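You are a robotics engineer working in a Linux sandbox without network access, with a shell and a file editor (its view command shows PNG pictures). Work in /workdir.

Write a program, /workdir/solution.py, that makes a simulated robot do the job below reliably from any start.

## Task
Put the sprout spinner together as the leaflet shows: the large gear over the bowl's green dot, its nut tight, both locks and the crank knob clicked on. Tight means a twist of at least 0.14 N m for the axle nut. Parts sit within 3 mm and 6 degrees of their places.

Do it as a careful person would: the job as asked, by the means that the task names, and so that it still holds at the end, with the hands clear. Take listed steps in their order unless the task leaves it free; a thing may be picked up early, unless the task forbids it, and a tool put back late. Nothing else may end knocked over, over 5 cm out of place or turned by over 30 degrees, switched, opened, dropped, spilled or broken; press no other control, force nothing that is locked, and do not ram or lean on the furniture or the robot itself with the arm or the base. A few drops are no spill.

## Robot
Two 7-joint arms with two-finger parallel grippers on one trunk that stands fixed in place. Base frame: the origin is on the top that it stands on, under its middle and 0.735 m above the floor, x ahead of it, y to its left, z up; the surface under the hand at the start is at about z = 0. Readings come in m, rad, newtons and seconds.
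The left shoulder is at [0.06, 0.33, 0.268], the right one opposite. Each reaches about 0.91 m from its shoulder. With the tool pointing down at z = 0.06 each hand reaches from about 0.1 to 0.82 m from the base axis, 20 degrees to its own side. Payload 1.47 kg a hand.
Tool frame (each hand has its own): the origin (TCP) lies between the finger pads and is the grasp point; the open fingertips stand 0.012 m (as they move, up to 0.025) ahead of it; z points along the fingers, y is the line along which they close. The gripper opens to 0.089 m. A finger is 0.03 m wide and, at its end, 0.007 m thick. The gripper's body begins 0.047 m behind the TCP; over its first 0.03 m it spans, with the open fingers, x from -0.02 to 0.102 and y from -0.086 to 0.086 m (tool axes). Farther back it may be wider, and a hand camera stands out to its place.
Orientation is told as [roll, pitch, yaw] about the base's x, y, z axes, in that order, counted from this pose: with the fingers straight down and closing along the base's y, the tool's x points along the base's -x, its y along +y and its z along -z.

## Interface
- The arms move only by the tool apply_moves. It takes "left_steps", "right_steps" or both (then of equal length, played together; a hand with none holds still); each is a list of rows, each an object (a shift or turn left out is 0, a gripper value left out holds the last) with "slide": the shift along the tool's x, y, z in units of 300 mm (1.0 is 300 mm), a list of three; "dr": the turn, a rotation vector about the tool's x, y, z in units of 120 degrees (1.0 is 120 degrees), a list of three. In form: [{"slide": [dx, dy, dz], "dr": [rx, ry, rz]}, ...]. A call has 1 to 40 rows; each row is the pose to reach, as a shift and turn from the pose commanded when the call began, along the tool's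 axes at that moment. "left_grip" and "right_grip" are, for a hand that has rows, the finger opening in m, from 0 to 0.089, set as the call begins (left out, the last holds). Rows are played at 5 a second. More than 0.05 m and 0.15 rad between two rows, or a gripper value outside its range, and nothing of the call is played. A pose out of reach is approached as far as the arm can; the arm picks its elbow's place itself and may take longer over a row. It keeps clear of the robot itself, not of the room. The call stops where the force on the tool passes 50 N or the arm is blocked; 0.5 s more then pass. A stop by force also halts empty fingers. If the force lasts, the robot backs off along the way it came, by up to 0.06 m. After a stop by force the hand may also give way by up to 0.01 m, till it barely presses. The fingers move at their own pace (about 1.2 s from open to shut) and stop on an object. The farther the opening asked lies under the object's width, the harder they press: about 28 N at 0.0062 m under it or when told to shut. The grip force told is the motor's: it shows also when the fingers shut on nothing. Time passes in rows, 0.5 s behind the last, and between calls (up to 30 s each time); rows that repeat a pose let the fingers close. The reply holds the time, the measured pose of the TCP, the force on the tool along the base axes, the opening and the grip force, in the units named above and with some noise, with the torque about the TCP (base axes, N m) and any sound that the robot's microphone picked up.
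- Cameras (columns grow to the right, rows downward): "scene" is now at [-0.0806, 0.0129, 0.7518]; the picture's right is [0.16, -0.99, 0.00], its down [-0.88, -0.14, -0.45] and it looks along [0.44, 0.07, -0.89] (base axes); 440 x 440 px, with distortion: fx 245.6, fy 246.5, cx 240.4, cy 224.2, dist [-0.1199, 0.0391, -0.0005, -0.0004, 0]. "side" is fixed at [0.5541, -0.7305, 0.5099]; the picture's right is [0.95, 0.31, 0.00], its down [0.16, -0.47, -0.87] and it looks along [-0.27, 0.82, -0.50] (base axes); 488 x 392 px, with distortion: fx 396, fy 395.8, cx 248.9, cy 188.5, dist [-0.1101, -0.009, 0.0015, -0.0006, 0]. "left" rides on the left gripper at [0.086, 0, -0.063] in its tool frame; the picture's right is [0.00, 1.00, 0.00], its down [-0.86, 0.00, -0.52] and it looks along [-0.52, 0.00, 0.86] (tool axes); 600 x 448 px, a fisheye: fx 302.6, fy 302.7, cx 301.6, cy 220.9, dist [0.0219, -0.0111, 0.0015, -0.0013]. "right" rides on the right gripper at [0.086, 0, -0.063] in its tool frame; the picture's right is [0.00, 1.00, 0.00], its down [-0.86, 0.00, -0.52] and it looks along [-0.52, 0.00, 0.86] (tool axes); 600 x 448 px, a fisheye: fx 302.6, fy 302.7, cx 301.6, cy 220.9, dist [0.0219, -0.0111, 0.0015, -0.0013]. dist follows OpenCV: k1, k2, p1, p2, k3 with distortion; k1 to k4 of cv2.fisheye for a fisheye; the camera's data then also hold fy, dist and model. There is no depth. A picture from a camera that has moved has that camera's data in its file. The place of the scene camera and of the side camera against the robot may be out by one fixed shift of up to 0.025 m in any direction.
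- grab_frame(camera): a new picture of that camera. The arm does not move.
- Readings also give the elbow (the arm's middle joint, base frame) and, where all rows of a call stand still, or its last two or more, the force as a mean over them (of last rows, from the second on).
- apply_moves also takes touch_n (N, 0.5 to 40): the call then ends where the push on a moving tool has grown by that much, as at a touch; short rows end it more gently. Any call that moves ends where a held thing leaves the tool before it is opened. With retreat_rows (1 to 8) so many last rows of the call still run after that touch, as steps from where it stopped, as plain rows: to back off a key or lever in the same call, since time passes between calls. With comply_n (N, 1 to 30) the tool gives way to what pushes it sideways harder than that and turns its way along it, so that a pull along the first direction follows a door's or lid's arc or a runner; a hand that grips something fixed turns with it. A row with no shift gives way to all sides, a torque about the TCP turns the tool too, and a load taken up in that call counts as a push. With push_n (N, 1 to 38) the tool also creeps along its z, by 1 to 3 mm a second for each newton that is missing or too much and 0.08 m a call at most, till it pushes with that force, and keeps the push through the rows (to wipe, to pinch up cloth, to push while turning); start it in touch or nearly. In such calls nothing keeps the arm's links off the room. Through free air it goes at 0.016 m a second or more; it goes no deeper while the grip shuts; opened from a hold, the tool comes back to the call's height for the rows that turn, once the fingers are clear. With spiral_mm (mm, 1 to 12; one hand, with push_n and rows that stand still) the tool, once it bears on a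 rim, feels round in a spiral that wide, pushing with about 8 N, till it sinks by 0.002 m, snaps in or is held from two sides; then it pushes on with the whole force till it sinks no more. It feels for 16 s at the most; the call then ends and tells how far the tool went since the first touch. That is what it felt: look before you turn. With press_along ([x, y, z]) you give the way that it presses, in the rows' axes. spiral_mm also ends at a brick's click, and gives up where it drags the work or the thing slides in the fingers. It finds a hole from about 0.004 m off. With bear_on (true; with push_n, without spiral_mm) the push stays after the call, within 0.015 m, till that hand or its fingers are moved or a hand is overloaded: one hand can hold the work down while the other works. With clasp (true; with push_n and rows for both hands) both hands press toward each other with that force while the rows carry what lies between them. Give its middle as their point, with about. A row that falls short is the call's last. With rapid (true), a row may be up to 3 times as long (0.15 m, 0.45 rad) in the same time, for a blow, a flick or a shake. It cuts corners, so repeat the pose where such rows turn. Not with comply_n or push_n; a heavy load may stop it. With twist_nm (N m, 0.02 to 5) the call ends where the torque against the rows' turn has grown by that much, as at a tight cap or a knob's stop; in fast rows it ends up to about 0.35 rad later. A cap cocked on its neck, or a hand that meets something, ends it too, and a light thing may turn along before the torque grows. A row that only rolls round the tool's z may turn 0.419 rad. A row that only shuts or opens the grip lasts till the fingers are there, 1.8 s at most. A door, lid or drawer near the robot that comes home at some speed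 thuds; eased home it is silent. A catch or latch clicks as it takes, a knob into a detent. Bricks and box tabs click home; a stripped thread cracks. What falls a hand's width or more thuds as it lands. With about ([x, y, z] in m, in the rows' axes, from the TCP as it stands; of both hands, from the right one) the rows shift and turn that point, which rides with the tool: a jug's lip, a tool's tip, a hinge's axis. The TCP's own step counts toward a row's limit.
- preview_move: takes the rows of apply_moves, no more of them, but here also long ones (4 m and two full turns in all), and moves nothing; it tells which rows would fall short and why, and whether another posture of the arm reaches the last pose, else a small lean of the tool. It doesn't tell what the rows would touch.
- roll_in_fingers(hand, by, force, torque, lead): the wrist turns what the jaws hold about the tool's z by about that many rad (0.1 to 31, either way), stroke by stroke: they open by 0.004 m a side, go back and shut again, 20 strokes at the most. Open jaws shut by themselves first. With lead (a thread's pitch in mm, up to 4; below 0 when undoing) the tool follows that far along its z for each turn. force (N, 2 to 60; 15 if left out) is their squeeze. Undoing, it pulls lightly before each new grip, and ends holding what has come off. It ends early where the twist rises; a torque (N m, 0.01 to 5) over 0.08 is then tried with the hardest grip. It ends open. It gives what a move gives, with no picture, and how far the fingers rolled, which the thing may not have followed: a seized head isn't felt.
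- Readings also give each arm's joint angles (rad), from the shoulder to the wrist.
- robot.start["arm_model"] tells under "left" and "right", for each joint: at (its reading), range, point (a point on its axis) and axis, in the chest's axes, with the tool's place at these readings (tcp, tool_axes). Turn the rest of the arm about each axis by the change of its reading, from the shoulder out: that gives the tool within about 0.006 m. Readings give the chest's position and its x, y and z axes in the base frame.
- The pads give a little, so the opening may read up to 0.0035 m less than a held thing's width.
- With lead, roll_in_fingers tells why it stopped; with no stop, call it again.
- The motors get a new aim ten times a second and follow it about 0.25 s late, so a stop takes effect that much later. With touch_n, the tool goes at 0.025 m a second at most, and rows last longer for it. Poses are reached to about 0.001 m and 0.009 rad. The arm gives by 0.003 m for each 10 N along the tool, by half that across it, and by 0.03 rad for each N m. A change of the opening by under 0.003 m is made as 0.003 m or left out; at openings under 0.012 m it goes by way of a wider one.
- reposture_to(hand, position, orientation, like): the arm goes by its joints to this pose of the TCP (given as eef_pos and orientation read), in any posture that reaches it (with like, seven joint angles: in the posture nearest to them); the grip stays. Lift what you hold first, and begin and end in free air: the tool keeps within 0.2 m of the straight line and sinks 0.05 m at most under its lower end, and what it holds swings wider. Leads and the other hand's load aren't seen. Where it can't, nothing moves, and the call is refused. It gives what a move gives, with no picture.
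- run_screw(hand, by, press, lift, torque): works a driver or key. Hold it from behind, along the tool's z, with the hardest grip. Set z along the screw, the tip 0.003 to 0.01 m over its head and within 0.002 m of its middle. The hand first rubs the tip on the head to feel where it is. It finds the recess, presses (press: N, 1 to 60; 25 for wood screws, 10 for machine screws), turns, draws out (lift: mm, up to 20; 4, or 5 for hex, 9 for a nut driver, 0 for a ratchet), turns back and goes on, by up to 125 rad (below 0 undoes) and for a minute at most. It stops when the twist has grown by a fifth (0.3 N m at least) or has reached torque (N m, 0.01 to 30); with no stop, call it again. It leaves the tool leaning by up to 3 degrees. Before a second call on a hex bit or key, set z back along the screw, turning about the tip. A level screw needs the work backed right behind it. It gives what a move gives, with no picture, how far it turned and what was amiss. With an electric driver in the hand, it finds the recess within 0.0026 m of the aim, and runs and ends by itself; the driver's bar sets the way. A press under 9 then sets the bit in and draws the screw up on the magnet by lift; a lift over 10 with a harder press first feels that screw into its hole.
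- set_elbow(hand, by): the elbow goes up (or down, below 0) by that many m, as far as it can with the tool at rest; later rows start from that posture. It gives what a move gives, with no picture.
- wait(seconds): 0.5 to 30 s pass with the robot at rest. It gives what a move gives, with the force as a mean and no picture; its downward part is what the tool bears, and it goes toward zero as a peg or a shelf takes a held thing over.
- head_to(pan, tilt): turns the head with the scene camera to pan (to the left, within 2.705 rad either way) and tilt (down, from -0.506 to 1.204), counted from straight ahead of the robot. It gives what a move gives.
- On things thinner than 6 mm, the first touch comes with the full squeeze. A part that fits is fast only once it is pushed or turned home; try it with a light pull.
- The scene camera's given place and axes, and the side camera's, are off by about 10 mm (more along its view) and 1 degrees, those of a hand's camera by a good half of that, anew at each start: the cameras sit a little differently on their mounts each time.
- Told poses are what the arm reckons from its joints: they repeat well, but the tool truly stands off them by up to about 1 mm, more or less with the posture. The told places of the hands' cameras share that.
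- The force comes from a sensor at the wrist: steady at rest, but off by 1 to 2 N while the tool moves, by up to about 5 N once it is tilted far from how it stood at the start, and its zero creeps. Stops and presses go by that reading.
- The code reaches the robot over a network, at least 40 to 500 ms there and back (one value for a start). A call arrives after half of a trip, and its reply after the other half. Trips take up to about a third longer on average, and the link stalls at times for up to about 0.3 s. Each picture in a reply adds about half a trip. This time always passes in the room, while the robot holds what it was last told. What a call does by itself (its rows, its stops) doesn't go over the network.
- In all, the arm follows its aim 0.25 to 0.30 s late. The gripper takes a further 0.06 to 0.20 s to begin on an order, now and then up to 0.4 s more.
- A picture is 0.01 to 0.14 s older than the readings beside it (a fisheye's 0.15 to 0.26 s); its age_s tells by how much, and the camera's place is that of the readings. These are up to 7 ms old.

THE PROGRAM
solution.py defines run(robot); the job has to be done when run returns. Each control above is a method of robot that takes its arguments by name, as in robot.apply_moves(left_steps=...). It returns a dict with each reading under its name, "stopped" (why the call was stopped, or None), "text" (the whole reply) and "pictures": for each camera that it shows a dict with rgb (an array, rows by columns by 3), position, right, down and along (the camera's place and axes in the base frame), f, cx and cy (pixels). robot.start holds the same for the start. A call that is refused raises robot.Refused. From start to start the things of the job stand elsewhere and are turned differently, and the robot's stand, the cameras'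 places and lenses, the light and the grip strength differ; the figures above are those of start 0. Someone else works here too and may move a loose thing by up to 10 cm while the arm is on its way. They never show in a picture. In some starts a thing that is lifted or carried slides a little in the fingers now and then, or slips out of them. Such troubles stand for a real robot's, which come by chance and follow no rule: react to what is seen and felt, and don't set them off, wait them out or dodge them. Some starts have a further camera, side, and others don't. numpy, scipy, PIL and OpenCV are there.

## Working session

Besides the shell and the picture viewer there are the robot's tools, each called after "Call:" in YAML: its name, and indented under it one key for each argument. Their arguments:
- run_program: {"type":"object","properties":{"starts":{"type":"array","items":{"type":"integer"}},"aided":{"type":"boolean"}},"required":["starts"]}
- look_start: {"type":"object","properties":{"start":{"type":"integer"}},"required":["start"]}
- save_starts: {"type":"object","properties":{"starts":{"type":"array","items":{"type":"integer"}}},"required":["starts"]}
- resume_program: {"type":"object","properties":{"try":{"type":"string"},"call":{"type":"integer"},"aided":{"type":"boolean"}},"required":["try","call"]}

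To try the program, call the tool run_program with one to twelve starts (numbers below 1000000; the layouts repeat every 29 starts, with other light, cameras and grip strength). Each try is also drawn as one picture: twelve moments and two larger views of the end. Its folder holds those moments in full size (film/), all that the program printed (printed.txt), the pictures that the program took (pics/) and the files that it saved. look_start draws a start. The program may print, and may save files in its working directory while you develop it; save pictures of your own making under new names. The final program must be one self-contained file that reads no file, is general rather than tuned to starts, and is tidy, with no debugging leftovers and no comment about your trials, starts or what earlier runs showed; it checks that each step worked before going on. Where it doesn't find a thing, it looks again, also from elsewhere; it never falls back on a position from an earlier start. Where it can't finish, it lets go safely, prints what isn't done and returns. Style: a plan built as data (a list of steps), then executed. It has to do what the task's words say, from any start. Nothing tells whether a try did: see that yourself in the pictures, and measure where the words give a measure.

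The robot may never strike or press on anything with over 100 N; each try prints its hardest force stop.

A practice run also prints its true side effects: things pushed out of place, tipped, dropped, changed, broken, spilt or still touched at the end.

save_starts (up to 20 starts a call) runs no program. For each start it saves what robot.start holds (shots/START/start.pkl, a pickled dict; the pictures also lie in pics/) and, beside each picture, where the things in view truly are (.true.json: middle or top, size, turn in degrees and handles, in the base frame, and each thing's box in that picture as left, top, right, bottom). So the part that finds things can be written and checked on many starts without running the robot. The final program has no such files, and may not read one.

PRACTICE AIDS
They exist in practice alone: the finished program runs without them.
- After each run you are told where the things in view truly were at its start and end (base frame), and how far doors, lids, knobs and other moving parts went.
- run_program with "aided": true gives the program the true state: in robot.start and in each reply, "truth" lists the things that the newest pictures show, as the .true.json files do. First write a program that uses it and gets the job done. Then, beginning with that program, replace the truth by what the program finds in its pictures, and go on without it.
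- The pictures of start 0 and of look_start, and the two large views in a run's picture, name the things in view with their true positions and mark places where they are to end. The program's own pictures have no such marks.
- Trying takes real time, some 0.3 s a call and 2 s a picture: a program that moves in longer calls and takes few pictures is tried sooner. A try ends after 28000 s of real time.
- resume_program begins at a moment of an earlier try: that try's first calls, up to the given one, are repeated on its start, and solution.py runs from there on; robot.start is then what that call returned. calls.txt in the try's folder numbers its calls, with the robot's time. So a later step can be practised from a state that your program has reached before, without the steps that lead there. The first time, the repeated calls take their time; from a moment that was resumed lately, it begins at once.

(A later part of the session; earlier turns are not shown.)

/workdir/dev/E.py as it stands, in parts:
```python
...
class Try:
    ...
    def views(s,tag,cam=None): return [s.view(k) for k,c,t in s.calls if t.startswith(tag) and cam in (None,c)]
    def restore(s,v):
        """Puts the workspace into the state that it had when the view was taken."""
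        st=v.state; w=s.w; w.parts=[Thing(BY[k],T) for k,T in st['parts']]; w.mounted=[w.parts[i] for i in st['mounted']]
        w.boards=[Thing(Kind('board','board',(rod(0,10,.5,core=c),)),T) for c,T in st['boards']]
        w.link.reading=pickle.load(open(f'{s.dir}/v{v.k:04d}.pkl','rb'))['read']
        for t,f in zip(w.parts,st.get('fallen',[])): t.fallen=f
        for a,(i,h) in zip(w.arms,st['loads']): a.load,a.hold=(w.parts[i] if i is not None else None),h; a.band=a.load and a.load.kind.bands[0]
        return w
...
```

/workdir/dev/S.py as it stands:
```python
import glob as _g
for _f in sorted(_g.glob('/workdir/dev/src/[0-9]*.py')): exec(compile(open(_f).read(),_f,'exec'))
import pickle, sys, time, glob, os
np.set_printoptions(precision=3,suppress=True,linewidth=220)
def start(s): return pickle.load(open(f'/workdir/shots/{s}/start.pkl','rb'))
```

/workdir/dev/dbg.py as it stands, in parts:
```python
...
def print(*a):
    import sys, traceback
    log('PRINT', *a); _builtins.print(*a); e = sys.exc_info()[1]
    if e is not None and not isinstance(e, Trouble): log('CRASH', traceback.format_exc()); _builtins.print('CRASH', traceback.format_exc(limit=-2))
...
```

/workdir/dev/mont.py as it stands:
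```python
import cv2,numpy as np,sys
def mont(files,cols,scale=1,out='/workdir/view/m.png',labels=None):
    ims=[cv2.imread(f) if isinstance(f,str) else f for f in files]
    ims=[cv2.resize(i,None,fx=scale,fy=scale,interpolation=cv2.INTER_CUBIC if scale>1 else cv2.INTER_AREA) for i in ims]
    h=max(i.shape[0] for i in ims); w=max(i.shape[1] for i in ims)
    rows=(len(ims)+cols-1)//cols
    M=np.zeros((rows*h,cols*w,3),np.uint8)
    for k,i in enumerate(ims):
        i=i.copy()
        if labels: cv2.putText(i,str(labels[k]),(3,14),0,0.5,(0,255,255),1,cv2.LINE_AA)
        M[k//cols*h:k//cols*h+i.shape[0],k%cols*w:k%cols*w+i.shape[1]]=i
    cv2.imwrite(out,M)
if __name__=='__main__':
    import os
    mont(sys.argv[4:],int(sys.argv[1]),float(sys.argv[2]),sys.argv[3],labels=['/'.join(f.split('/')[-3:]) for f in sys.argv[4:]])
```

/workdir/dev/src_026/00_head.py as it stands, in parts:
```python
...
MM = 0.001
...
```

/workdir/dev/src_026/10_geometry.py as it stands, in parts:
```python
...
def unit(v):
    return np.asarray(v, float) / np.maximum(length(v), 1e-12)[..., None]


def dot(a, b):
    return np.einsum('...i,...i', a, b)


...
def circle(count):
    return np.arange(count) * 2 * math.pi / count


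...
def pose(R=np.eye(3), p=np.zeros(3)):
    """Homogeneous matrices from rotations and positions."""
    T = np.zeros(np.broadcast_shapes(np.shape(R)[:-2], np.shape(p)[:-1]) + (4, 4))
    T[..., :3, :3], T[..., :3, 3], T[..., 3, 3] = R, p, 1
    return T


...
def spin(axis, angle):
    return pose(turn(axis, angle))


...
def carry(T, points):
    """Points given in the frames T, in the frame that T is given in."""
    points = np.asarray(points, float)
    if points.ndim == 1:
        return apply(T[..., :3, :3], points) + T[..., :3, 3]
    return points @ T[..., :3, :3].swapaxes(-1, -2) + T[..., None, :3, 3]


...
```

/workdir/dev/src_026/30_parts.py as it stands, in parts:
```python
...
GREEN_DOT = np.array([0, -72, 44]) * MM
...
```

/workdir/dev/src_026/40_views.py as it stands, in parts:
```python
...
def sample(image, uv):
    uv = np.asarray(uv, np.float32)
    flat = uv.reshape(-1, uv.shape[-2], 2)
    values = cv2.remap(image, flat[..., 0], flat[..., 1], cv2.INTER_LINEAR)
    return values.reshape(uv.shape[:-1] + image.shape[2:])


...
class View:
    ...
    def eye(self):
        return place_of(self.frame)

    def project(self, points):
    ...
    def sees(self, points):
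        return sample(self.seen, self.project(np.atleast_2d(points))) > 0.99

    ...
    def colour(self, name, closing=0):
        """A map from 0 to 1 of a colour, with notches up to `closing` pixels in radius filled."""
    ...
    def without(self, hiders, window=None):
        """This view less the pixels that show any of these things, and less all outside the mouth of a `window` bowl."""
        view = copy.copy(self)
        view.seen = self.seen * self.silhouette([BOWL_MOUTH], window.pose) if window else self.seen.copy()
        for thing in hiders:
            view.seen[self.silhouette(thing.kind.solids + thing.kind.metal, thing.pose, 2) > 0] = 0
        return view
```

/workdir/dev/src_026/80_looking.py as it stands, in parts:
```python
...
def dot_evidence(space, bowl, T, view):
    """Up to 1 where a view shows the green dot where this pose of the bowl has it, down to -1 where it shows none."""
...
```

Call:
run_program:
  starts: [29,30,32,33,36,41,15,48,20,21,24,25]
  aided: true

```text
start 29: the program ran to its end; ended at 1047 s after 393 calls; force stops 0; side effects: none; picture: runs/026_start29/film.png
truly, at the start (base frame, m): spinner bowl middle [0.293, 0.073, 0.052], turned -105.0 degrees; spinner basket middle [0.29, 0.355, 0.04], turned 76.0 degrees; drive disc middle [0.438, 0.525, 0.033], turned -84.0 degrees; spinner lid middle [0.385, -0.193, 0.024], turned -92.0 degrees; small gear middle [0.304, 0.23, 0.01], turned 129.0 degrees; large gear middle [0.198, -0.144, 0.021], turned -102.0 degrees; lid lock middle [0.165, 0.459, 0.01], turned -115.0 degrees; lid lock middle [0.212, -0.284, 0.02], turned 116.0 degrees; axle nut middle [0.326, -0.377, 0.013], turned -43.0 degrees; black crank knob middle [0.208, -0.236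, 0.02], turned -7.0 degrees; sprout spinner leaflet middle [0.615, 0.069, 0.133], turned -91.0 degrees; spinner parts board middle [0.34, 0.4, 0.005], turned -90.0 degrees; spinner parts board middle [0.325, -0.211, 0.005], turned -92.0 degrees
truly, at the end (base frame, m): spinner bowl middle [0.293, 0.074, 0.052], turned -105.0 degrees; spinner basket middle [0.293, 0.073, 0.04], turned 30.0 degrees; drive disc middle [0.293, 0.074, 0.087], turned -151.0 degrees; spinner lid middle [0.293, 0.074, 0.1], turned -105.0 degrees; small gear middle [0.293, 0.074, 0.1], turned -85.0 degrees; large gear middle [0.247, 0.085, 0.101], turned -70.0 degrees; lid lock middle [0.317, 0.163, 0.101], turned -165.0 degrees; lid lock middle [0.27, -0.015, 0.101], turned 131.0 degrees; axle nut middle [0.247, 0.086, 0.118], turned -24.0 degrees; black crank knob middle [0.256, 0.061, 0.12], turned -67.0 degrees; spinner parts board middle [0.325, -0.211, 0.005], turned -92.0 degrees; napkin middle [0.281, -0.494, 0.022], its own corners [[0.389, -0.496, 0.006], [0.291, -0.458, 0.001], [0.171, -0.468, 0.001], [0.261, -0.552, 0.001]], 16% lying open
small gear onto the shaft: the fingers did not shut on the small gear as they should
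The spinner is put together.

start 30: the program ran to its end; ended at 922 s after 375 calls; force stops 0; side effects: none; picture: runs/026_start30/film.png
truly, at the start (base frame, m): spinner bowl middle [0.292, -0.126, 0.052], turned -89.0 degrees; spinner basket middle [0.222, 0.097, 0.04], turned -12.0 degrees; drive disc middle [0.463, 0.287, 0.033], turned -40.0 degrees; spinner lid middle [0.489, -0.428, 0.024], turned -171.0 degrees; small gear middle [0.336, 0.05, 0.01], turned -148.0 degrees; large gear middle [0.236, -0.296, 0.021], turned 68.0 degrees; lid lock middle [0.346, 0.299, 0.02], turned -11.0 degrees; lid lock middle [0.296, -0.586, 0.01], turned 60.0 degrees; axle nut middle [0.22, -0.383, 0.023], turned 100.0 degrees; black crank knob middle [0.283, -0.414, 0.02], turned 147.0 degrees; spinner parts board middle [0.344, 0.2, 0.005], turned -90.0 degrees; sprout spinner leaflet middle [0.619, -0.103, 0.133], turned -93.0 degrees; spinner parts board middle [0.337, -0.409, 0.005], turned -93.0 degrees
truly, at the end (base frame, m): spinner bowl middle [0.292, -0.124, 0.052], turned -94.0 degrees; spinner basket middle [0.292, -0.124, 0.04], turned -108.0 degrees; drive disc middle [0.292, -0.123, 0.087], turned -101.0 degrees; spinner lid middle [0.292, -0.124, 0.1], turned -94.0 degrees; small gear middle [0.292, -0.123, 0.1], turned 136.0 degrees; large gear middle [0.244, -0.121, 0.101], turned 111.0 degrees; lid lock middle [0.298, -0.032, 0.101], turned -13.0 degrees; lid lock middle [0.286, -0.215, 0.101], turned -149.0 degrees; axle nut middle [0.244, -0.121, 0.118], turned -129.0 degrees; black crank knob middle [0.235, -0.097, 0.12], turned 82.0 degrees
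The spinner is put together.

start 32: the program ran to its end; ended at 1126 s after 421 calls; force stops 0; side effects: none; picture: runs/026_start32/film.png
truly, at the start (base frame, m): spinner bowl middle [0.348, -0.209, 0.052], turned -74.0 degrees; spinner basket middle [0.197, 0.078, 0.04], turned 69.0 degrees; drive disc middle [0.378, 0.291, 0.032], turned -101.0 degrees; spinner lid middle [0.427, -0.571, 0.024], turned -8.0 degrees; small gear middle [0.149, 0.209, 0.017], turned 42.0 degrees; large gear middle [0.205, -0.404, 0.019], turned 151.0 degrees; lid lock middle [0.485, 0.13, 0.01], turned -48.0 degrees; lid lock middle [0.275, -0.712, 0.01], turned 65.0 degrees; axle nut middle [0.19, -0.296, 0.013], turned -47.0 degrees; black crank knob middle [0.19, -0.556, 0.019], turned -41.0 degrees; sprout spinner leaflet middle [0.61, -0.232, 0.133], turned -87.0 degrees; spinner parts board middle [0.32, 0.137, 0.005], turned -81.0 degrees
truly, at the end (base frame, m): spinner bowl middle [0.346, -0.209, 0.052], turned -76.0 degrees; spinner basket middle [0.346, -0.209, 0.04], turned 94.0 degrees; drive disc middle [0.346, -0.209, 0.087], turned 152.0 degrees; spinner lid middle [0.346, -0.209, 0.1], turned -76.0 degrees; small gear middle [0.346, -0.209, 0.1], turned 32.0 degrees; large gear middle [0.3, -0.22, 0.101], turned 180.0 degrees; lid lock middle [0.324, -0.12, 0.101], turned -102.0 degrees; lid lock middle [0.368, -0.299, 0.101], turned 107.0 degrees; axle nut middle [0.3, -0.221, 0.118], turned 61.0 degrees; black crank knob middle [0.274, -0.22, 0.12], turned 146.0 degrees; sprout spinner leaflet middle [0.61, -0.232, 0.133], turned -87.0 degrees; spinner parts board middle [0.32, 0.137, 0.005], turned -81.0 degrees; spinner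 parts board middle [0.322, -0.544, 0.005], turned -90.0 degrees
The spinner is put together.

start 33: the program ran to its end; ended at 772 s after 355 calls; force stops 0; side effects: none; picture: runs/026_start33/film.png
truly, at the start (base frame, m): spinner bowl middle [0.294, -0.213, 0.052], turned -86.0 degrees; spinner basket middle [0.22, 0.033, 0.04], turned 180.0 degrees; drive disc middle [0.215, 0.229, 0.03], turned -75.0 degrees; spinner lid middle [0.421, -0.586, 0.024], turned -62.0 degrees; small gear middle [0.444, -0.011, 0.02], turned -109.0 degrees; large gear middle [0.143, -0.463, 0.016], turned -109.0 degrees; lid lock middle [0.368, 0.032, 0.02], turned 28.0 degrees; lid lock middle [0.21, -0.589, 0.02], turned -103.0 degrees; axle nut middle [0.461, -0.328, 0.013], turned -105.0 degrees; black crank knob middle [0.344, -0.412, 0.019], turned -135.0 degrees; spinner parts board middle [0.323, 0.074, 0.005], turned -88.0 degrees; sprout spinner leaflet middle [0.622, -0.194, 0.133], turned -92.0 degrees; spinner parts board middle [0.324, -0.5, 0.005], turned -92.0 degrees
truly, at the end (base frame, m): spinner bowl middle [0.293, -0.213, 0.052], turned -88.0 degrees; spinner basket middle [0.293, -0.213, 0.04], turned -154.0 degrees; drive disc middle [0.293, -0.213, 0.087], turned -72.0 degrees; spinner lid middle [0.293, -0.213, 0.1], turned -88.0 degrees; small gear middle [0.293, -0.213, 0.1], turned 108.0 degrees; large gear middle [0.245, -0.215, 0.101], turned -118.0 degrees; lid lock middle [0.29, -0.121, 0.101], turned 32.0 degrees; lid lock middle [0.296, -0.305, 0.101], turned -18.0 degrees; axle nut middle [0.245, -0.215, 0.118], turned -115.0 degrees; black crank knob middle [0.232, -0.238, 0.12], turned -79.0 degrees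; sprout spinner leaflet middle [0.622, -0.194, 0.133], turned -92.0 degrees; spinner parts board middle [0.323, 0.074, 0.005], turned -88.0 degrees
The spinner is put together.

start 36: the program ran to its end; ended at 959 s after 397 calls; force stops 0; side effects: none; picture: runs/026_start36/film.png
truly, at the start (base frame, m): spinner bowl middle [0.346, -0.099, 0.052], turned -75.0 degrees; spinner basket middle [0.164, 0.156, 0.037], turned 6.0 degrees; drive disc middle [0.451, 0.232, 0.033], turned -12.0 degrees; spinner lid middle [0.45, -0.43, 0.024], turned 8.0 degrees; small gear middle [0.373, 0.055, 0.015], turned 56.0 degrees; large gear middle [0.154, -0.562, 0.018], turned 31.0 degrees; lid lock middle [0.222, 0.257, 0.02], turned 178.0 degrees; lid lock middle [0.224, -0.41, 0.02], turned 174.0 degrees; axle nut middle [0.415, -0.261, 0.013], turned 135.0 degrees; black crank knob middle [0.157, -0.241, 0.01], turned -85.0 degrees; sprout spinner leaflet middle [0.622, -0.082, 0.133], turned -93.0 degrees; spinner parts board middle [0.34, 0.2, 0.005], turned -90.0 degrees
truly, at the end (base frame, m): spinner bowl middle [0.347, -0.099, 0.052], turned -77.0 degrees; spinner basket middle [0.347, -0.099, 0.04], turned 92.0 degrees; drive disc middle [0.347, -0.099, 0.087], turned -20.0 degrees; spinner lid middle [0.347, -0.099, 0.1], turned -77.0 degrees; small gear middle [0.347, -0.099, 0.1], turned 160.0 degrees; large gear middle [0.3, -0.11, 0.101], turned -110.0 degrees; lid lock middle [0.327, -0.009, 0.101], turned 175.0 degrees; lid lock middle [0.367, -0.189, 0.101], turned -117.0 degrees; axle nut middle [0.3, -0.109, 0.118], turned -177.0 degrees; black crank knob middle [0.291, -0.134, 0.12], turned -79.0 degrees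; spinner parts board middle [0.34, 0.2, 0.005], turned -90.0 degrees; sprout spinner leaflet middle [0.622, -0.082, 0.133], turned -93.0 degrees
click the first lock on: the fingers did not shut on the lock as they should
The spinner is put together.

start 41: the program ran to its end; ended at 894 s after 380 calls; force stops 0; side effects: none; picture: runs/026_start41/film.png
truly, at the start (base frame, m): spinner bowl middle [0.291, 0.311, 0.052], turned -90.0 degrees; spinner basket middle [0.186, 0.525, 0.04], turned -147.0 degrees; drive disc middle [0.438, 0.724, 0.033], turned 1.0 degrees; spinner lid middle [0.4, 0.0, 0.024], turned -90.0 degrees; small gear middle [0.182, 0.665, 0.02], turned 135.0 degrees; large gear middle [0.448, 0.154, 0.011], turned 4.0 degrees; lid lock middle [0.321, 0.552, 0.02], turned -31.0 degrees; lid lock middle [0.227, -0.165, 0.009], turned -179.0 degrees; axle nut middle [0.159, 0.09, 0.013], turned 7.0 degrees; black crank knob middle [0.355, -0.138, 0.019], turned 96.0 degrees; spinner parts board middle [0.34, -0.02, 0.005], turned -90.0 degrees; spinner parts board middle [0.31, 0.597, 0.005], turned -81.0 degrees; sprout spinner leaflet middle [0.618, 0.314, 0.133], turned -91.0 degrees
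truly, at the end (base frame, m): spinner bowl middle [0.288, 0.314, 0.052], turned -93.0 degrees; spinner basket middle [0.288, 0.314, 0.04], turned 157.0 degrees; drive disc middle [0.288, 0.314, 0.087], turned -83.0 degrees; spinner lid middle [0.288, 0.313, 0.1], turned -93.0 degrees; small gear middle [0.288, 0.314, 0.1], turned 104.0 degrees; large gear middle [0.24, 0.316, 0.101], turned 119.0 degrees; lid lock middle [0.282, 0.222, 0.101], turned -118.0 degrees; lid lock middle [0.293, 0.406, 0.101], turned 136.0 degrees; axle nut middle [0.24, 0.316, 0.118], turned 8.0 degrees; black crank knob middle [0.228, 0.339, 0.12], turned 80.0 degrees; sprout spinner leaflet middle [0.618, 0.314, 0.133], turned -91.0 degrees; spinner parts board middle [0.31, 0.597, 0.005], turned -81.0 degrees
click the second lock on: no grip on the lock leads to its seat
The spinner is put together.

start 15: the program ran to its end; ended at 936 s after 377 calls; force stops 0; side effects: none; picture: runs/026_start15/film.png
truly, at the start (base frame, m): spinner bowl middle [0.285, -0.092, 0.052], turned -93.0 degrees; spinner basket middle [0.174, 0.146, 0.039], turned -82.0 degrees; drive disc middle [0.391, 0.306, 0.033], turned -166.0 degrees; spinner lid middle [0.368, -0.364, 0.024], turned -6.0 degrees; small gear middle [0.426, 0.049, 0.02], turned -148.0 degrees; large gear middle [0.164, -0.435, 0.017], turned -78.0 degrees; lid lock middle [0.343, 0.098, 0.02], turned -53.0 degrees; lid lock middle [0.226, -0.557, 0.02], turned 46.0 degrees; axle nut middle [0.361, -0.561, 0.023], turned 128.0 degrees; black crank knob middle [0.184, -0.236, 0.01], turned 166.0 degrees; spinner parts board middle [0.336, 0.183, 0.005], turned -92.0 degrees; sprout spinner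 leaflet middle [0.606, -0.075, 0.133], turned -91.0 degrees; spinner parts board middle [0.336, -0.448, 0.005], turned -89.0 degrees
truly, at the end (base frame, m): spinner bowl middle [0.284, -0.092, 0.052], turned -93.0 degrees; spinner basket middle [0.284, -0.092, 0.04], turned -60.0 degrees; drive disc middle [0.284, -0.092, 0.087], turned -179.0 degrees; spinner lid middle [0.284, -0.093, 0.1], turned -93.0 degrees; small gear middle [0.284, -0.092, 0.1], turned 121.0 degrees; large gear middle [0.236, -0.09, 0.101], turned -66.0 degrees; lid lock middle [0.278, -0.184, 0.101], turned -95.0 degrees; lid lock middle [0.289, 0.0, 0.101], turned 49.0 degrees; axle nut middle [0.236, -0.09, 0.118], turned -76.0 degrees; black crank knob middle [0.247, -0.114, 0.12], turned -42.0 degrees; spinner parts board middle [0.336, 0.183, 0.005], turned -92.0 degrees
lid on, its axle over the green dot: the fingers did not shut on the lid as they should
The spinner is put together.

start 48: the program ran to its end; ended at 314 s after 176 calls; force stops 0; side effects: none; picture: runs/026_start48/film.png
truly, at the start (base frame, m): spinner bowl middle [0.335, 0.299, 0.052], turned -82.0 degrees; spinner basket middle [0.16, 0.527, 0.039], turned -6.0 degrees; drive disc middle [0.356, 0.735, 0.032], turned -93.0 degrees; spinner lid middle [0.404, -0.084, 0.024], turned 11.0 degrees; small gear middle [0.474, 0.653, 0.02], turned -24.0 degrees; large gear middle [0.127, 0.074, 0.016], turned -117.0 degrees; lid lock middle [0.421, 0.429, 0.009], turned 174.0 degrees; lid lock middle [0.254, -0.207, 0.01], turned -54.0 degrees; axle nut middle [0.236, 0.044, 0.023], turned 140.0 degrees; black crank knob middle [0.198, -0.113, 0.02], turned 36.0 degrees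; spinner parts board middle [0.313, 0.007, 0.005], turned -85.0 degrees; sprout spinner leaflet middle [0.613, 0.267, 0.133], turned -92.0 degrees; spinner parts board middle [0.329, 0.594, 0.005], turned -95.0 degrees
truly, at the end (base frame, m): spinner bowl middle [0.335, 0.299, 0.052], turned -82.0 degrees; spinner basket middle [0.16, 0.527, 0.039], turned -6.0 degrees; drive disc middle [0.356, 0.735, 0.032], turned -93.0 degrees; spinner lid middle [0.404, -0.084, 0.024], turned 11.0 degrees; small gear middle [0.474, 0.653, 0.02], turned -24.0 degrees; large gear middle [0.127, 0.074, 0.016], turned -117.0 degrees; lid lock middle [0.421, 0.429, 0.009], turned 174.0 degrees; lid lock middle [0.254, -0.207, 0.01], turned -54.0 degrees; axle nut middle [0.236, 0.044, 0.023], turned 140.0 degrees; black crank knob middle [0.198, -0.113, 0.02], turned 36.0 degrees; sprout spinner leaflet middle [0.613, 0.267, 0.133], turned -92.0 degrees; spinner parts board middle [0.329, 0.594, 0.005], turned -95.0 degrees; spinner parts board middle [0.313, 0.007, 0.005], turned -85.0 degrees
find the bowl and its green dot: the green dot does not show on either side of the bowl
find the bowl and its green dot: the green dot does not show on either side of the bowl
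find the bowl and its green dot: the green dot does not show on either side of the bowl
find the bowl and its green dot: the green dot does not show on either side of the bowl
find the bowl and its green dot: the green dot does not show on either side of the bowl
find the bowl and its green dot: the green dot does not show on either side of the bowl
find the bowl and its green dot: the green dot does not show on either side of the bowl
find the bowl and its green dot: the green dot does not show on either side of the bowl
find the bowl and its green dot: the green dot does not show on either side of the bowl
find the bowl and its green dot: the green dot does not show on either side of the bowl
Not done: find the bowl and its green dot; basket onto the centre pin; drive disc onto the basket; lid on, its axle over the green dot; click the first lock on; click the second lock on; small gear onto the shaft; large gear onto the axle; screw the nut tight; click the knob onto the crank pin; take the hands clear

start 20: the program ran to its end; ended at 813 s after 361 calls; force stops 0; side effects: none; picture: runs/026_start20/film.png
truly, at the start (base frame, m): spinner bowl middle [0.322, -0.156, 0.052], turned -88.0 degrees; spinner basket middle [0.224, 0.061, 0.04], turned -101.0 degrees; drive disc middle [0.428, 0.241, 0.033], turned -46.0 degrees; spinner lid middle [0.415, -0.546, 0.024], turned 108.0 degrees; small gear middle [0.179, -0.106, 0.01], turned -128.0 degrees; large gear middle [0.204, -0.51, 0.021], turned -170.0 degrees; lid lock middle [0.446, 0.122, 0.02], turned -130.0 degrees; lid lock middle [0.155, -0.579, 0.009], turned -98.0 degrees; axle nut middle [0.223, -0.641, 0.013], turned 142.0 degrees; black crank knob middle [0.262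, -0.294, 0.01], turned 143.0 degrees; spinner parts board middle [0.333, 0.159, 0.005], turned -84.0 degrees; spinner parts board middle [0.325, -0.468, 0.005], turned -90.0 degrees; sprout spinner leaflet middle [0.622, -0.186, 0.133], turned -90.0 degrees
truly, at the end (base frame, m): spinner bowl middle [0.321, -0.156, 0.052], turned -89.0 degrees; spinner basket middle [0.321, -0.156, 0.04], turned -125.0 degrees; drive disc middle [0.321, -0.156, 0.087], turned -53.0 degrees; spinner lid middle [0.321, -0.156, 0.1], turned -89.0 degrees; small gear middle [0.321, -0.156, 0.1], turned 7.0 degrees; large gear middle [0.273, -0.157, 0.101], turned -96.0 degrees; lid lock middle [0.319, -0.064, 0.101], turned -159.0 degrees; lid lock middle [0.323, -0.248, 0.101], turned -70.0 degrees; axle nut middle [0.273, -0.157, 0.118], turned -124.0 degrees; black crank knob middle [0.271, -0.183, 0.12], turned -51.0 degrees; spinner parts board middle [0.333, 0.159, 0.005], turned -84.0 degrees
The spinner is put together.

start 21: the program ran to its end; ended at 1245 s after 514 calls; force stops 0; side effects: none; picture: runs/026_start21/film.png
truly, at the start (base frame, m): spinner bowl middle [0.341, -0.114, 0.052], turned -80.0 degrees; spinner basket middle [0.2, 0.151, 0.04], turned 2.0 degrees; drive disc middle [0.464, 0.231, 0.033], turned 159.0 degrees; spinner lid middle [0.4, -0.4, 0.024], turned -90.0 degrees; small gear middle [0.381, 0.09, 0.02], turned -104.0 degrees; large gear middle [0.164, -0.443, 0.016], turned -92.0 degrees; lid lock middle [0.3, 0.306, 0.02], turned -171.0 degrees; lid lock middle [0.204, -0.576, 0.01], turned 89.0 degrees; axle nut middle [0.253, -0.472, 0.023], turned -138.0 degrees; black crank knob middle [0.232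, -0.267, 0.01], turned -28.0 degrees; spinner parts board middle [0.32, 0.204, 0.005], turned -89.0 degrees; sprout spinner leaflet middle [0.628, -0.122, 0.133], turned -89.0 degrees; spinner parts board middle [0.34, -0.42, 0.005], turned -90.0 degrees
truly, at the end (base frame, m): spinner bowl middle [0.341, -0.115, 0.052], turned -80.0 degrees; spinner basket middle [0.341, -0.115, 0.04], turned -40.0 degrees; drive disc middle [0.341, -0.115, 0.087], turned 74.0 degrees; spinner lid middle [0.341, -0.114, 0.1], turned -80.0 degrees; small gear middle [0.341, -0.115, 0.1], turned -167.0 degrees; large gear middle [0.294, -0.123, 0.101], turned -113.0 degrees; lid lock middle [0.325, -0.024, 0.101], turned 167.0 degrees; lid lock middle [0.357, -0.205, 0.101], turned 109.0 degrees; axle nut middle [0.294, -0.123, 0.118], turned -168.0 degrees; black crank knob middle [0.284, -0.147, 0.12], turned -95.0 degrees; spinner parts board middle [0.32, 0.204, 0.005], turned -89.0 degrees
large gear onto the axle: the large gear slipped out of the fingers
large gear onto the axle: the fingers met something on their way to the large gear
large gear onto the axle: the large gear slipped out of the fingers
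click the knob onto the crank pin: the knob is lost: it is not where it was seen
click the knob onto the crank pin: no grip on the knob leads to its seat
The spinner is put together.

start 24: the program ran to its end; ended at 1073 s after 423 calls; force stops 0; side effects: none; picture: runs/026_start24/film.png
truly, at the start (base frame, m): spinner bowl middle [0.272, -0.03, 0.052], turned -101.0 degrees; spinner basket middle [0.184, 0.195, 0.04], turned 99.0 degrees; drive disc middle [0.206, 0.446, 0.031], turned -173.0 degrees; spinner lid middle [0.378, -0.307, 0.024], turned -98.0 degrees; small gear middle [0.414, 0.366, 0.02], turned 1.0 degrees; large gear middle [0.208, -0.251, 0.021], turned -12.0 degrees; lid lock middle [0.483, 0.226, 0.009], turned 101.0 degrees; lid lock middle [0.301, -0.449, 0.02], turned -143.0 degrees; axle nut middle [0.259, -0.439, 0.023], turned -121.0 degrees; black crank knob middle [0.261, -0.336, 0.02], turned 143.0 degrees; sprout spinner leaflet middle [0.61, 0.014, 0.133], turned -91.0 degrees; spinner parts board middle [0.321, 0.297, 0.005], turned -90.0 degrees; spinner parts board middle [0.315, -0.319, 0.005], turned -98.0 degrees
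truly, at the end (base frame, m): spinner bowl middle [0.271, -0.03, 0.052], turned -102.0 degrees; spinner basket middle [0.272, -0.03, 0.04], turned 107.0 degrees; drive disc middle [0.271, -0.03, 0.087], turned 111.0 degrees; spinner lid middle [0.272, -0.03, 0.1], turned -102.0 degrees; small gear middle [0.271, -0.03, 0.1], turned 111.0 degrees; large gear middle [0.224, -0.02, 0.101], turned -13.0 degrees; lid lock middle [0.291, 0.06, 0.101], turned -68.0 degrees; lid lock middle [0.252, -0.12, 0.101], turned -5.0 degrees; axle nut middle [0.225, -0.02, 0.118], turned 30.0 degrees; black crank knob middle [0.25, -0.026, 0.12], turned 36.0 degrees
click the knob onto the crank pin: no arm gets to where it is needed
The spinner is put together.

start 25: the program ran to its end; ended at 805 s after 384 calls; force stops 0; side effects: none; picture: runs/026_start25/film.png
truly, at the start (base frame, m): spinner bowl middle [0.316, 0.289, 0.052], turned -89.0 degrees; spinner basket middle [0.187, 0.526, 0.04], turned 76.0 degrees; drive disc middle [0.309, 0.75, 0.03], turned 79.0 degrees; spinner lid middle [0.374, 0.033, 0.024], turned -93.0 degrees; small gear middle [0.355, 0.508, 0.02], turned 154.0 degrees; large gear middle [0.155, 0.135, 0.018], turned 54.0 degrees; lid lock middle [0.433, 0.49, 0.02], turned 140.0 degrees; lid lock middle [0.309, -0.136, 0.01], turned 67.0 degrees; axle nut middle [0.239, -0.078, 0.023], turned 19.0 degrees; black crank knob middle [0.336, -0.099, 0.019], turned 36.0 degrees; sprout spinner leaflet middle [0.602, 0.294, 0.133], turned -89.0 degrees; spinner parts board middle [0.311, 0.585, 0.005], turned -85.0 degrees; spinner parts board middle [0.313, 0.016, 0.005], turned -93.0 degrees
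truly, at the end (base frame, m): spinner bowl middle [0.282, 0.346, 0.052], turned -87.0 degrees; spinner basket middle [0.282, 0.346, 0.04], turned 16.0 degrees; drive disc middle [0.282, 0.347, 0.087], turned -180.0 degrees; spinner lid middle [0.282, 0.346, 0.1], turned -87.0 degrees; small gear middle [0.282, 0.347, 0.1], turned 123.0 degrees; large gear middle [0.234, 0.344, 0.101], turned 146.0 degrees; lid lock middle [0.287, 0.254, 0.101], turned 122.0 degrees; lid lock middle [0.277, 0.438, 0.101], turned 48.0 degrees; axle nut middle [0.234, 0.344, 0.118], turned 160.0 degrees; black crank knob middle [0.213, 0.358, 0.12], turned 91.0 degrees; sprout spinner leaflet middle [0.602, 0.294, 0.133], turned -89.0 degrees; spinner parts board middle [0.311, 0.585, 0.005], turned -85.0 degrees
calibrate the hand cameras: the bowl is lost: the left camera does not show it where it was
The spinner is put together.
```

```bash
cd /workdir; grep -l CRASH runs/026_*/printed.txt runs/026_*/log.txt 2>/dev/null; ls runs/026_start48 runs/026_start48/pics | head -80; cat dev/E.py; cat dev/rec.py
```

```text
runs/026_start48:
calls.pkl
calls.txt
film
film.png
log.txt
pics
printed.txt
solution.py
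start.pkl
v0004.pkl
v0006.pkl
v0008.pkl
v0011.pkl
v0013.pkl
v0016.pkl
v0018.pkl
v0020.pkl
v0022.pkl
v0024.pkl
v0028.pkl
v0030.pkl
v0032.pkl
v0034.pkl
v0036.pkl
v0041.pkl
v0045.pkl
v0049.pkl
v0054.pkl
v0060.pkl
v0065.pkl
v0069.pkl
v0073.pkl
v0077.pkl
v0081.pkl
v0085.pkl
v0087.pkl
v0089.pkl
v0093.pkl
v0097.pkl
v0102.pkl
v0107.pkl
v0109.pkl
v0112.pkl
v0116.pkl
v0118.pkl
v0120.pkl
v0124.pkl
v0126.pkl
v0128.pkl
v0132.pkl
v0136.pkl
v0138.pkl
v0140.pkl
v0142.pkl
v0146.pkl
v0148.pkl
v0151.pkl
v0155.pkl
v0159.pkl
v0163.pkl
v0167.pkl
v0170.pkl
v0172.pkl
v0176.pkl

runs/026_start48/pics:
000_left.json
000_left.png
000_right.json
000_right.png
000_scene.json
000_scene.png
000_side.json
000_side.png
004_left.json
004_left.png
007_left.json
007_left.png
009_left.json
"""Replay of runs made with dbg.py."""
from D import *
import re as _re
BY={k.name:k for k in PARTS}
TN={'bowl': 'spinner bowl', 'basket': 'spinner basket', 'drive disc': 'drive disc', 'lid': 'spinner lid', 'small gear': 'small gear','large gear': 'large gear', 'lock': 'lid lock', 'nut': 'axle nut', 'knob': 'black crank knob'}
class Try:
    def __init__(s,name):
        d=s.dir=glob.glob('/workdir/runs/'+name.replace('_','_start'))[0]; s.name=name
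        s.st=pickle.load(open(d+'/start.pkl' if os.path.exists(d+'/start.pkl') else f'/workdir/shots/{name.split("_")[1]}/start.pkl','rb'))
        s.w=w=Workspace(FakeRobot(s.st)); s.arms={a.name:a for a in w.arms}; s.log=open(d+'/log.txt').read(); s.cache={}
        s.calls=[(int(n),c,t.strip()) for n,c,t in _re.findall(r'#(\d+) snap (\w+) ?(.*)',s.log)]
        for h,a in s.arms.items(): View(s.st['pictures'][h],a.camera,w.start_balls).learn_cast(WORK_STRIP)
        for h,m in _re.findall(r'> calibrate (?:bowl )?(\w+)(?:(?!> calibrate).)*?< calibrate cpu \S+ (\[.*?\])',s.log,_re.S): s.arms[h].camera.mount=twist(np.array(eval(m))/1000)
        o=_re.findall(r'< calibrate_cameras cpu \S+ (\[.*?\])',s.log)
        if o: w.arms[0].camera.offset=np.array(eval(o[-1]))/1000; w.arms[1].camera.offset=-w.arms[0].camera.offset
        s.survey=s.views('photograph_table')[:5]
        for v in s.survey: v.learn_cast(WORK_STRIP)
        w.overview=s.survey
    def view(s,k):
        if k not in s.cache:
            x=pickle.load(open(f'{s.dir}/v{k:04d}.pkl','rb')); s.w.link.reading=x['read']; a=s.arms[x['cam']]; v=View(x['pic'],a.camera,s.w.robot_balls())
            v.truth,v.tag,v.cam,v.k,v.tool,v.state=x['truth'],x['tag'],x['cam'],k,a.tool,x.get('state'); s.cache[k]=v
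        return s.cache[k]
    def views(s,tag,cam=None): return [s.view(k) for k,c,t in s.calls if t.startswith(tag) and cam in (None,c)]
    def restore(s,v):
        """Puts the workspace into the state that it had when the view was taken."""
        st=v.state; w=s.w; w.parts=[Thing(BY[k],T) for k,T in st['parts']]; w.mounted=[w.parts[i] for i in st['mounted']]
        w.boards=[Thing(Kind('board','board',(rod(0,10,.5,core=c),)),T) for c,T in st['boards']]
        w.link.reading=pickle.load(open(f'{s.dir}/v{v.k:04d}.pkl','rb'))['read']
        for t,f in zip(w.parts,st.get('fallen',[])): t.fallen=f
        for a,(i,h) in zip(w.arms,st['loads']): a.load,a.hold=(w.parts[i] if i is not None else None),h; a.band=a.load and a.load.kind.bands[0]
        return w
def true_of(v,kind,near=np.zeros(3)):
    c=[t for t in v.truth or [] if t['name']==TN[kind.name]]; return min(c,key=lambda t:length(t['centre']-near)) if c else None
def true_pose(v,kind,near=np.zeros(3)):
    t=true_of(v,kind,near); return pose(turn(Z,t['yaw']*DEG),[*t['centre'][:2],t['foot_top_z'][0]])
def cmap(v,name): return cv2.cvtColor(np.uint8(255*v.colour(name)*(.5+.5*v.seen)),cv2.COLOR_GRAY2BGR)
class _U(pickle.Unpickler):
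    def persistent_load(s,i): return FakeRobot(None) if i=='robot' else next(k for k in (*PARTS,POLE,FLANGE) if k.name==i)
    def find_class(s,m,n): return globals()[n] if n in ('Workspace','Link','Arm','Chain','Camera','Thing','Kind','Solid','Room','View') else super().find_class(m,n)
def load_step(name,i):
    w=_U(open(glob.glob('/workdir/runs/'+name.replace('_','_start'))[0]+f'/step{i}.pkl','rb')).load()
    w.failures=0; w.room.rough=False; w.keep_out=np.array([[*a.base[:2],z,.084] for a in w.arms for z in np.linspace(.054,.268,7)]); [setattr(a,'dead_ends',[]) for a in w.arms]; w.room.field=(ndimage.distance_transform_edt(w.room.heights[...,None]<=np.arange(0,TALLEST+.2,CELL))-.5)*CELL
    return w
def calls(name):
    f=open(glob.glob('/workdir/runs/'+name.replace('_','_start'))[0]+'/calls.pkl','rb'); o={}
    while True:
        try: x=pickle.load(f); o[x[0]]=x[1:]
        except EOFError: return o
import pickle as _pickle, time as _time, os as _os, builtins as _builtins
_log = open('log.txt', 'w', buffering=1)
def log(*a): _builtins.print(*a, file=_log)


class Recorder:
    """Practice only: logs every call and keeps every picture with the readings beside it."""
    def __init__(self, robot):
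        self.robot, self.Refused, self.start, self.n = robot, robot.Refused, robot.start, 0
        self.last, self.tag, self.shots, self.t0 = robot.start, '', 0, _time.time()
        self.calls = open('calls.pkl', 'wb')
    def __getattr__(self, name):
        def call(**k):
            short = {a: (len(v) if a.endswith('steps') else np.round(v, 4).tolist() if not isinstance(v, (str, bool)) else v) for a, v in k.items() if a not in ('position', 'orientation', 'like')}
            self.n += 1
            try: r = getattr(self.robot, name)(**k)
            except self.Refused as e:
                log(f'  #{self.n} REFUSED', name, short, e); _pickle.dump((self.n, name, k, str(e)), self.calls); self.calls.flush(); raise
            _pickle.dump((self.n, name, k, {a: v for a, v in r.items() if a != 'pictures'}), self.calls); self.calls.flush()
            if name == 'grab_frame':
                if r.get('truth'): self.on_truth(r['truth'])
                self.shots += 1
                _pickle.dump({'pic': r['pictures'][k['camera']], 'cam': k['camera'], 'truth': r.get('truth'), 'tag': self.tag, 'state': self.state(),
                              'read': {a: v for a, v in self.last.items() if a not in ('pictures', 'arm_model')}}, open(f'v{self.n:04d}.pkl', 'wb'))
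                log(f'  #{self.n} snap {k["camera"]} {self.tag}')
            elif name == 'preview_move':
                if 'every row' not in r['text']: log(f'  #{self.n} preview', short, r['text'][:400].replace('\n', ' | '))
            else:
                self.last = r; h = k.get('hand') or ('left' if 'left_steps' in k else 'right')
                known = ('time', 'chest', 'head pan', 'left_', 'right_', 'stops so far', 'left joints allow', 'right joints allow')
                extra = [l for l in r['text'].split('\n') if not l.startswith(known)]
                f = lambda a, s=1, d=1: np.round(np.array(r[h + '_' + a]) * s, d).tolist()
                log(f'  #{self.n} t={r["time"]:.1f} w={_time.time() - self.t0:.0f} {name[:6]} {short} p{f("eef_pos", 1000)} F{f("contact_force")} M{f("moment", 1, 2)} gap {f("finger_gap", 1000)} q{f("joint angles", 1, 2)}', *extra)
            return r
        return call
```

```bash
cd /workdir/dev; grep -n "snap\|STEP\|calibrate\|locate" ../runs/026_start48/log.txt | cut -c1-170 | sed -n 1,60p; grep -n "def mont" -A12 D.py; grep -n "def draw" -A10 D.py
```

```text
1:=== STEP 0 look over the table call 0 t=0
6:  #4 snap left photograph_table
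8:  #6 snap left photograph_table
10:  #8 snap left photograph_table
13:  #11 snap right photograph_table
15:  #13 snap right photograph_table
28:=== STEP 1 calibrate the hand cameras call 13 t=17
29:> calibrate_cameras
30:> calibrate bowl left
33:  #16 snap left calibrate
35:  #18 snap left calibrate
37:  #20 snap left calibrate
39:  #22 snap left calibrate
41:  #24 snap left calibrate
42:< calibrate cpu 0.6 [-2.6, -1.6, -3.8, 0.4, 1.5, -0.9]
43:> calibrate bowl right
47:  #28 snap right calibrate
49:  #30 snap right calibrate
51:  #32 snap right calibrate
53:  #34 snap right calibrate
55:  #36 snap right calibrate
56:< calibrate cpu 0.6 [-0.1, -3.3, -4.2, 2.6, -4.1, 2.4]
69:< calibrate_cameras cpu 7.2 [-0.26, -0.08, 0.0]
70:=== STEP 2 find the bowl and its green dot call 36 t=63
71:> locate bowl
76:  #41 snap left locate
82:  #45 snap right locate
85:< locate cpu 0.6 bowl mid[335.2, 299.6, 42.8] tilt 0.0 yaw 98.3 ERR[0.2, 0.6, -0.5] ttilt 0 tyaw -82.0
89:  #49 snap left find_green_dot
94:  #54 snap right find_green_dot
96:> locate bowl
102:  #60 snap left locate
109:  #65 snap right locate
112:< locate cpu 0.7 bowl mid[335.2, 299.5, 42.8] tilt 0.0 yaw 98.4 ERR[0.2, 0.5, -0.5] ttilt 0 tyaw -82.0
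116:  #69 snap left find_green_dot
120:  #73 snap right find_green_dot
122:> locate bowl
126:  #77 snap left locate
132:  #81 snap right locate
135:< locate cpu 0.6 bowl mid[335.4, 299.7, 42.8] tilt 0.0 yaw 98.3 ERR[0.4, 0.7, -0.5] ttilt 0 tyaw -82.0
139:  #85 snap left find_green_dot
141:  #87 snap left find_green_dot
143:> locate bowl
145:  #89 snap left locate
151:  #93 snap right locate
154:< locate cpu 0.5 bowl mid[334.8, 299.2, 42.7] tilt 0.0 yaw 98.5 ERR[-0.2, 0.2, -0.5] ttilt 0 tyaw -82.0
159:  #97 snap left find_green_dot
164:  #102 snap right find_green_dot
166:> locate bowl
171:  #107 snap left locate
175:  #109 snap left locate
178:< locate cpu 0.7 bowl mid[335.3, 298.8, 42.8] tilt 0.0 yaw 98.4 ERR[0.3, -0.2, -0.5] ttilt 0 tyaw -82.0
181:  #112 snap left find_green_dot
185:  #116 snap right find_green_dot
187:> locate bowl
189:  #118 snap right locate
193:  #120 snap right locate
196:< locate cpu 0.5 bowl mid[335.3, 299.3, 42.7] tilt 0.0 yaw 98.3 ERR[0.3, 0.3, -0.5] ttilt 0 tyaw -82.0
200:  #124 snap left find_green_dot
202:  #126 snap left find_green_dot
29:def draw(v,kind,T,size=460,half=None,gam=.7,extra=None,edges=True):
30-    c=v.project(carry(T,kind.middle)); half=half or max(kind.extent*v.scale(carry(T,kind.middle))*1.25,20); k=size/2/half
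31-    M=np.array([[k,0,size/2-k*c[0]],[0,k,size/2-k*c[1]]])
32-    im=cv2.warpAffine(v.rgb[:,:,::-1],M,(size,size),flags=cv2.INTER_CUBIC).astype(np.float32)
33-    im=np.ascontiguousarray((255*np.clip(im/max(np.percentile(im,99.5),1),0,1)**gam).astype(np.uint8))
34-    e=Edges(kind,T,v,2)
35-    if len(e.points) and edges:
36-        e.search(2)
37-        for p,m,o in zip(e.uv,e.match,e.outer):
38-            q=M@np.r_[p,1]; cv2.circle(im,tuple(int(x*16) for x in q),20,(0,255,0) if m>.3 else (255,0,255),-1,cv2.LINE_AA,4)
39-    for s in kind.metal*edges:
```

```bash
cd /workdir/dev; grep -n "mont" *.py | grep def; cat > t90.py <<'E'
from E import *
t=Try('026_48'); ims=[]
for v in t.views('find_green_dot')[:6]:
    w=t.restore(v); bowl=w.parts[0]; im=np.ascontiguousarray(v.rgb[:,:,::-1]).copy()
    out=[]
    for T in (bowl.pose,bowl.pose@spin(Z,math.pi)):
        spot=carry(T,GREEN_DOT); outward=unit(-T[:3,1]-.18*Z)
        patch = carry(T, GREEN_DOT + np.array(list(itertools.product(range(-6, 7, 2), [0], range(-6, 7, 2)))) * MM)
        vv=v.without([th for th in w.parts if th is not bowl and dot(th.middle-spot,outward)>0])
        out.append((round(float(dot_evidence(w,bowl,T,v)),2),round(float(unit(v.eye-spot)@outward),2),vv.sees(patch).mean().round(2),(sample(v.colour('green'),v.project(patch))>.5).mean().round(2)))
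        if unit(v.eye-spot)@outward>-.1:
            cv2.circle(im,tuple(int(x) for x in v.project(spot)),14,(255,0,255),1); im[vv.seen<.5]//=2
    print(v.k,v.eye.round(3),out); ims.append(im)
cv2.imwrite('/workdir/view/m.png',np.vstack([np.hstack(ims[:3]),np.hstack(ims[3:6])]))
E
python t90.py
```

```text
mont.py:2:def mont(files,cols,scale=1,out='/workdir/view/m.png',labels=None):
49 [0.223 0.32  0.221] [(-0.0, -0.82, np.float64(0.0), np.float64(0.0)), (0.0, 0.02, np.float64(1.0), np.float64(0.2))]
54 [0.458 0.31  0.22 ] [(-0.02, 0.1, np.float64(1.0), np.float64(0.0)), (-0.0, -0.85, np.float64(0.0), np.float64(0.0))]
69 [0.237 0.332 0.221] [(-0.0, -0.79, np.float64(1.0), np.float64(0.0)), (-0.0, -0.06, np.float64(1.0), np.float64(0.0))]
73 [0.445 0.345 0.222] [(-0.0, 0.06, np.float64(1.0), np.float64(0.0)), (-0.0, -0.83, np.float64(1.0), np.float64(0.0))]
85 [0.223 0.32  0.221] [(-0.0, -0.82, np.float64(0.0), np.float64(0.0)), (-0.0, 0.02, np.float64(1.0), np.float64(0.0))]
87 [0.446 0.346 0.221] [(-0.0, 0.06, np.float64(1.0), np.float64(0.0)), (-0.0, -0.83, np.float64(1.0), np.float64(0.0))]
```

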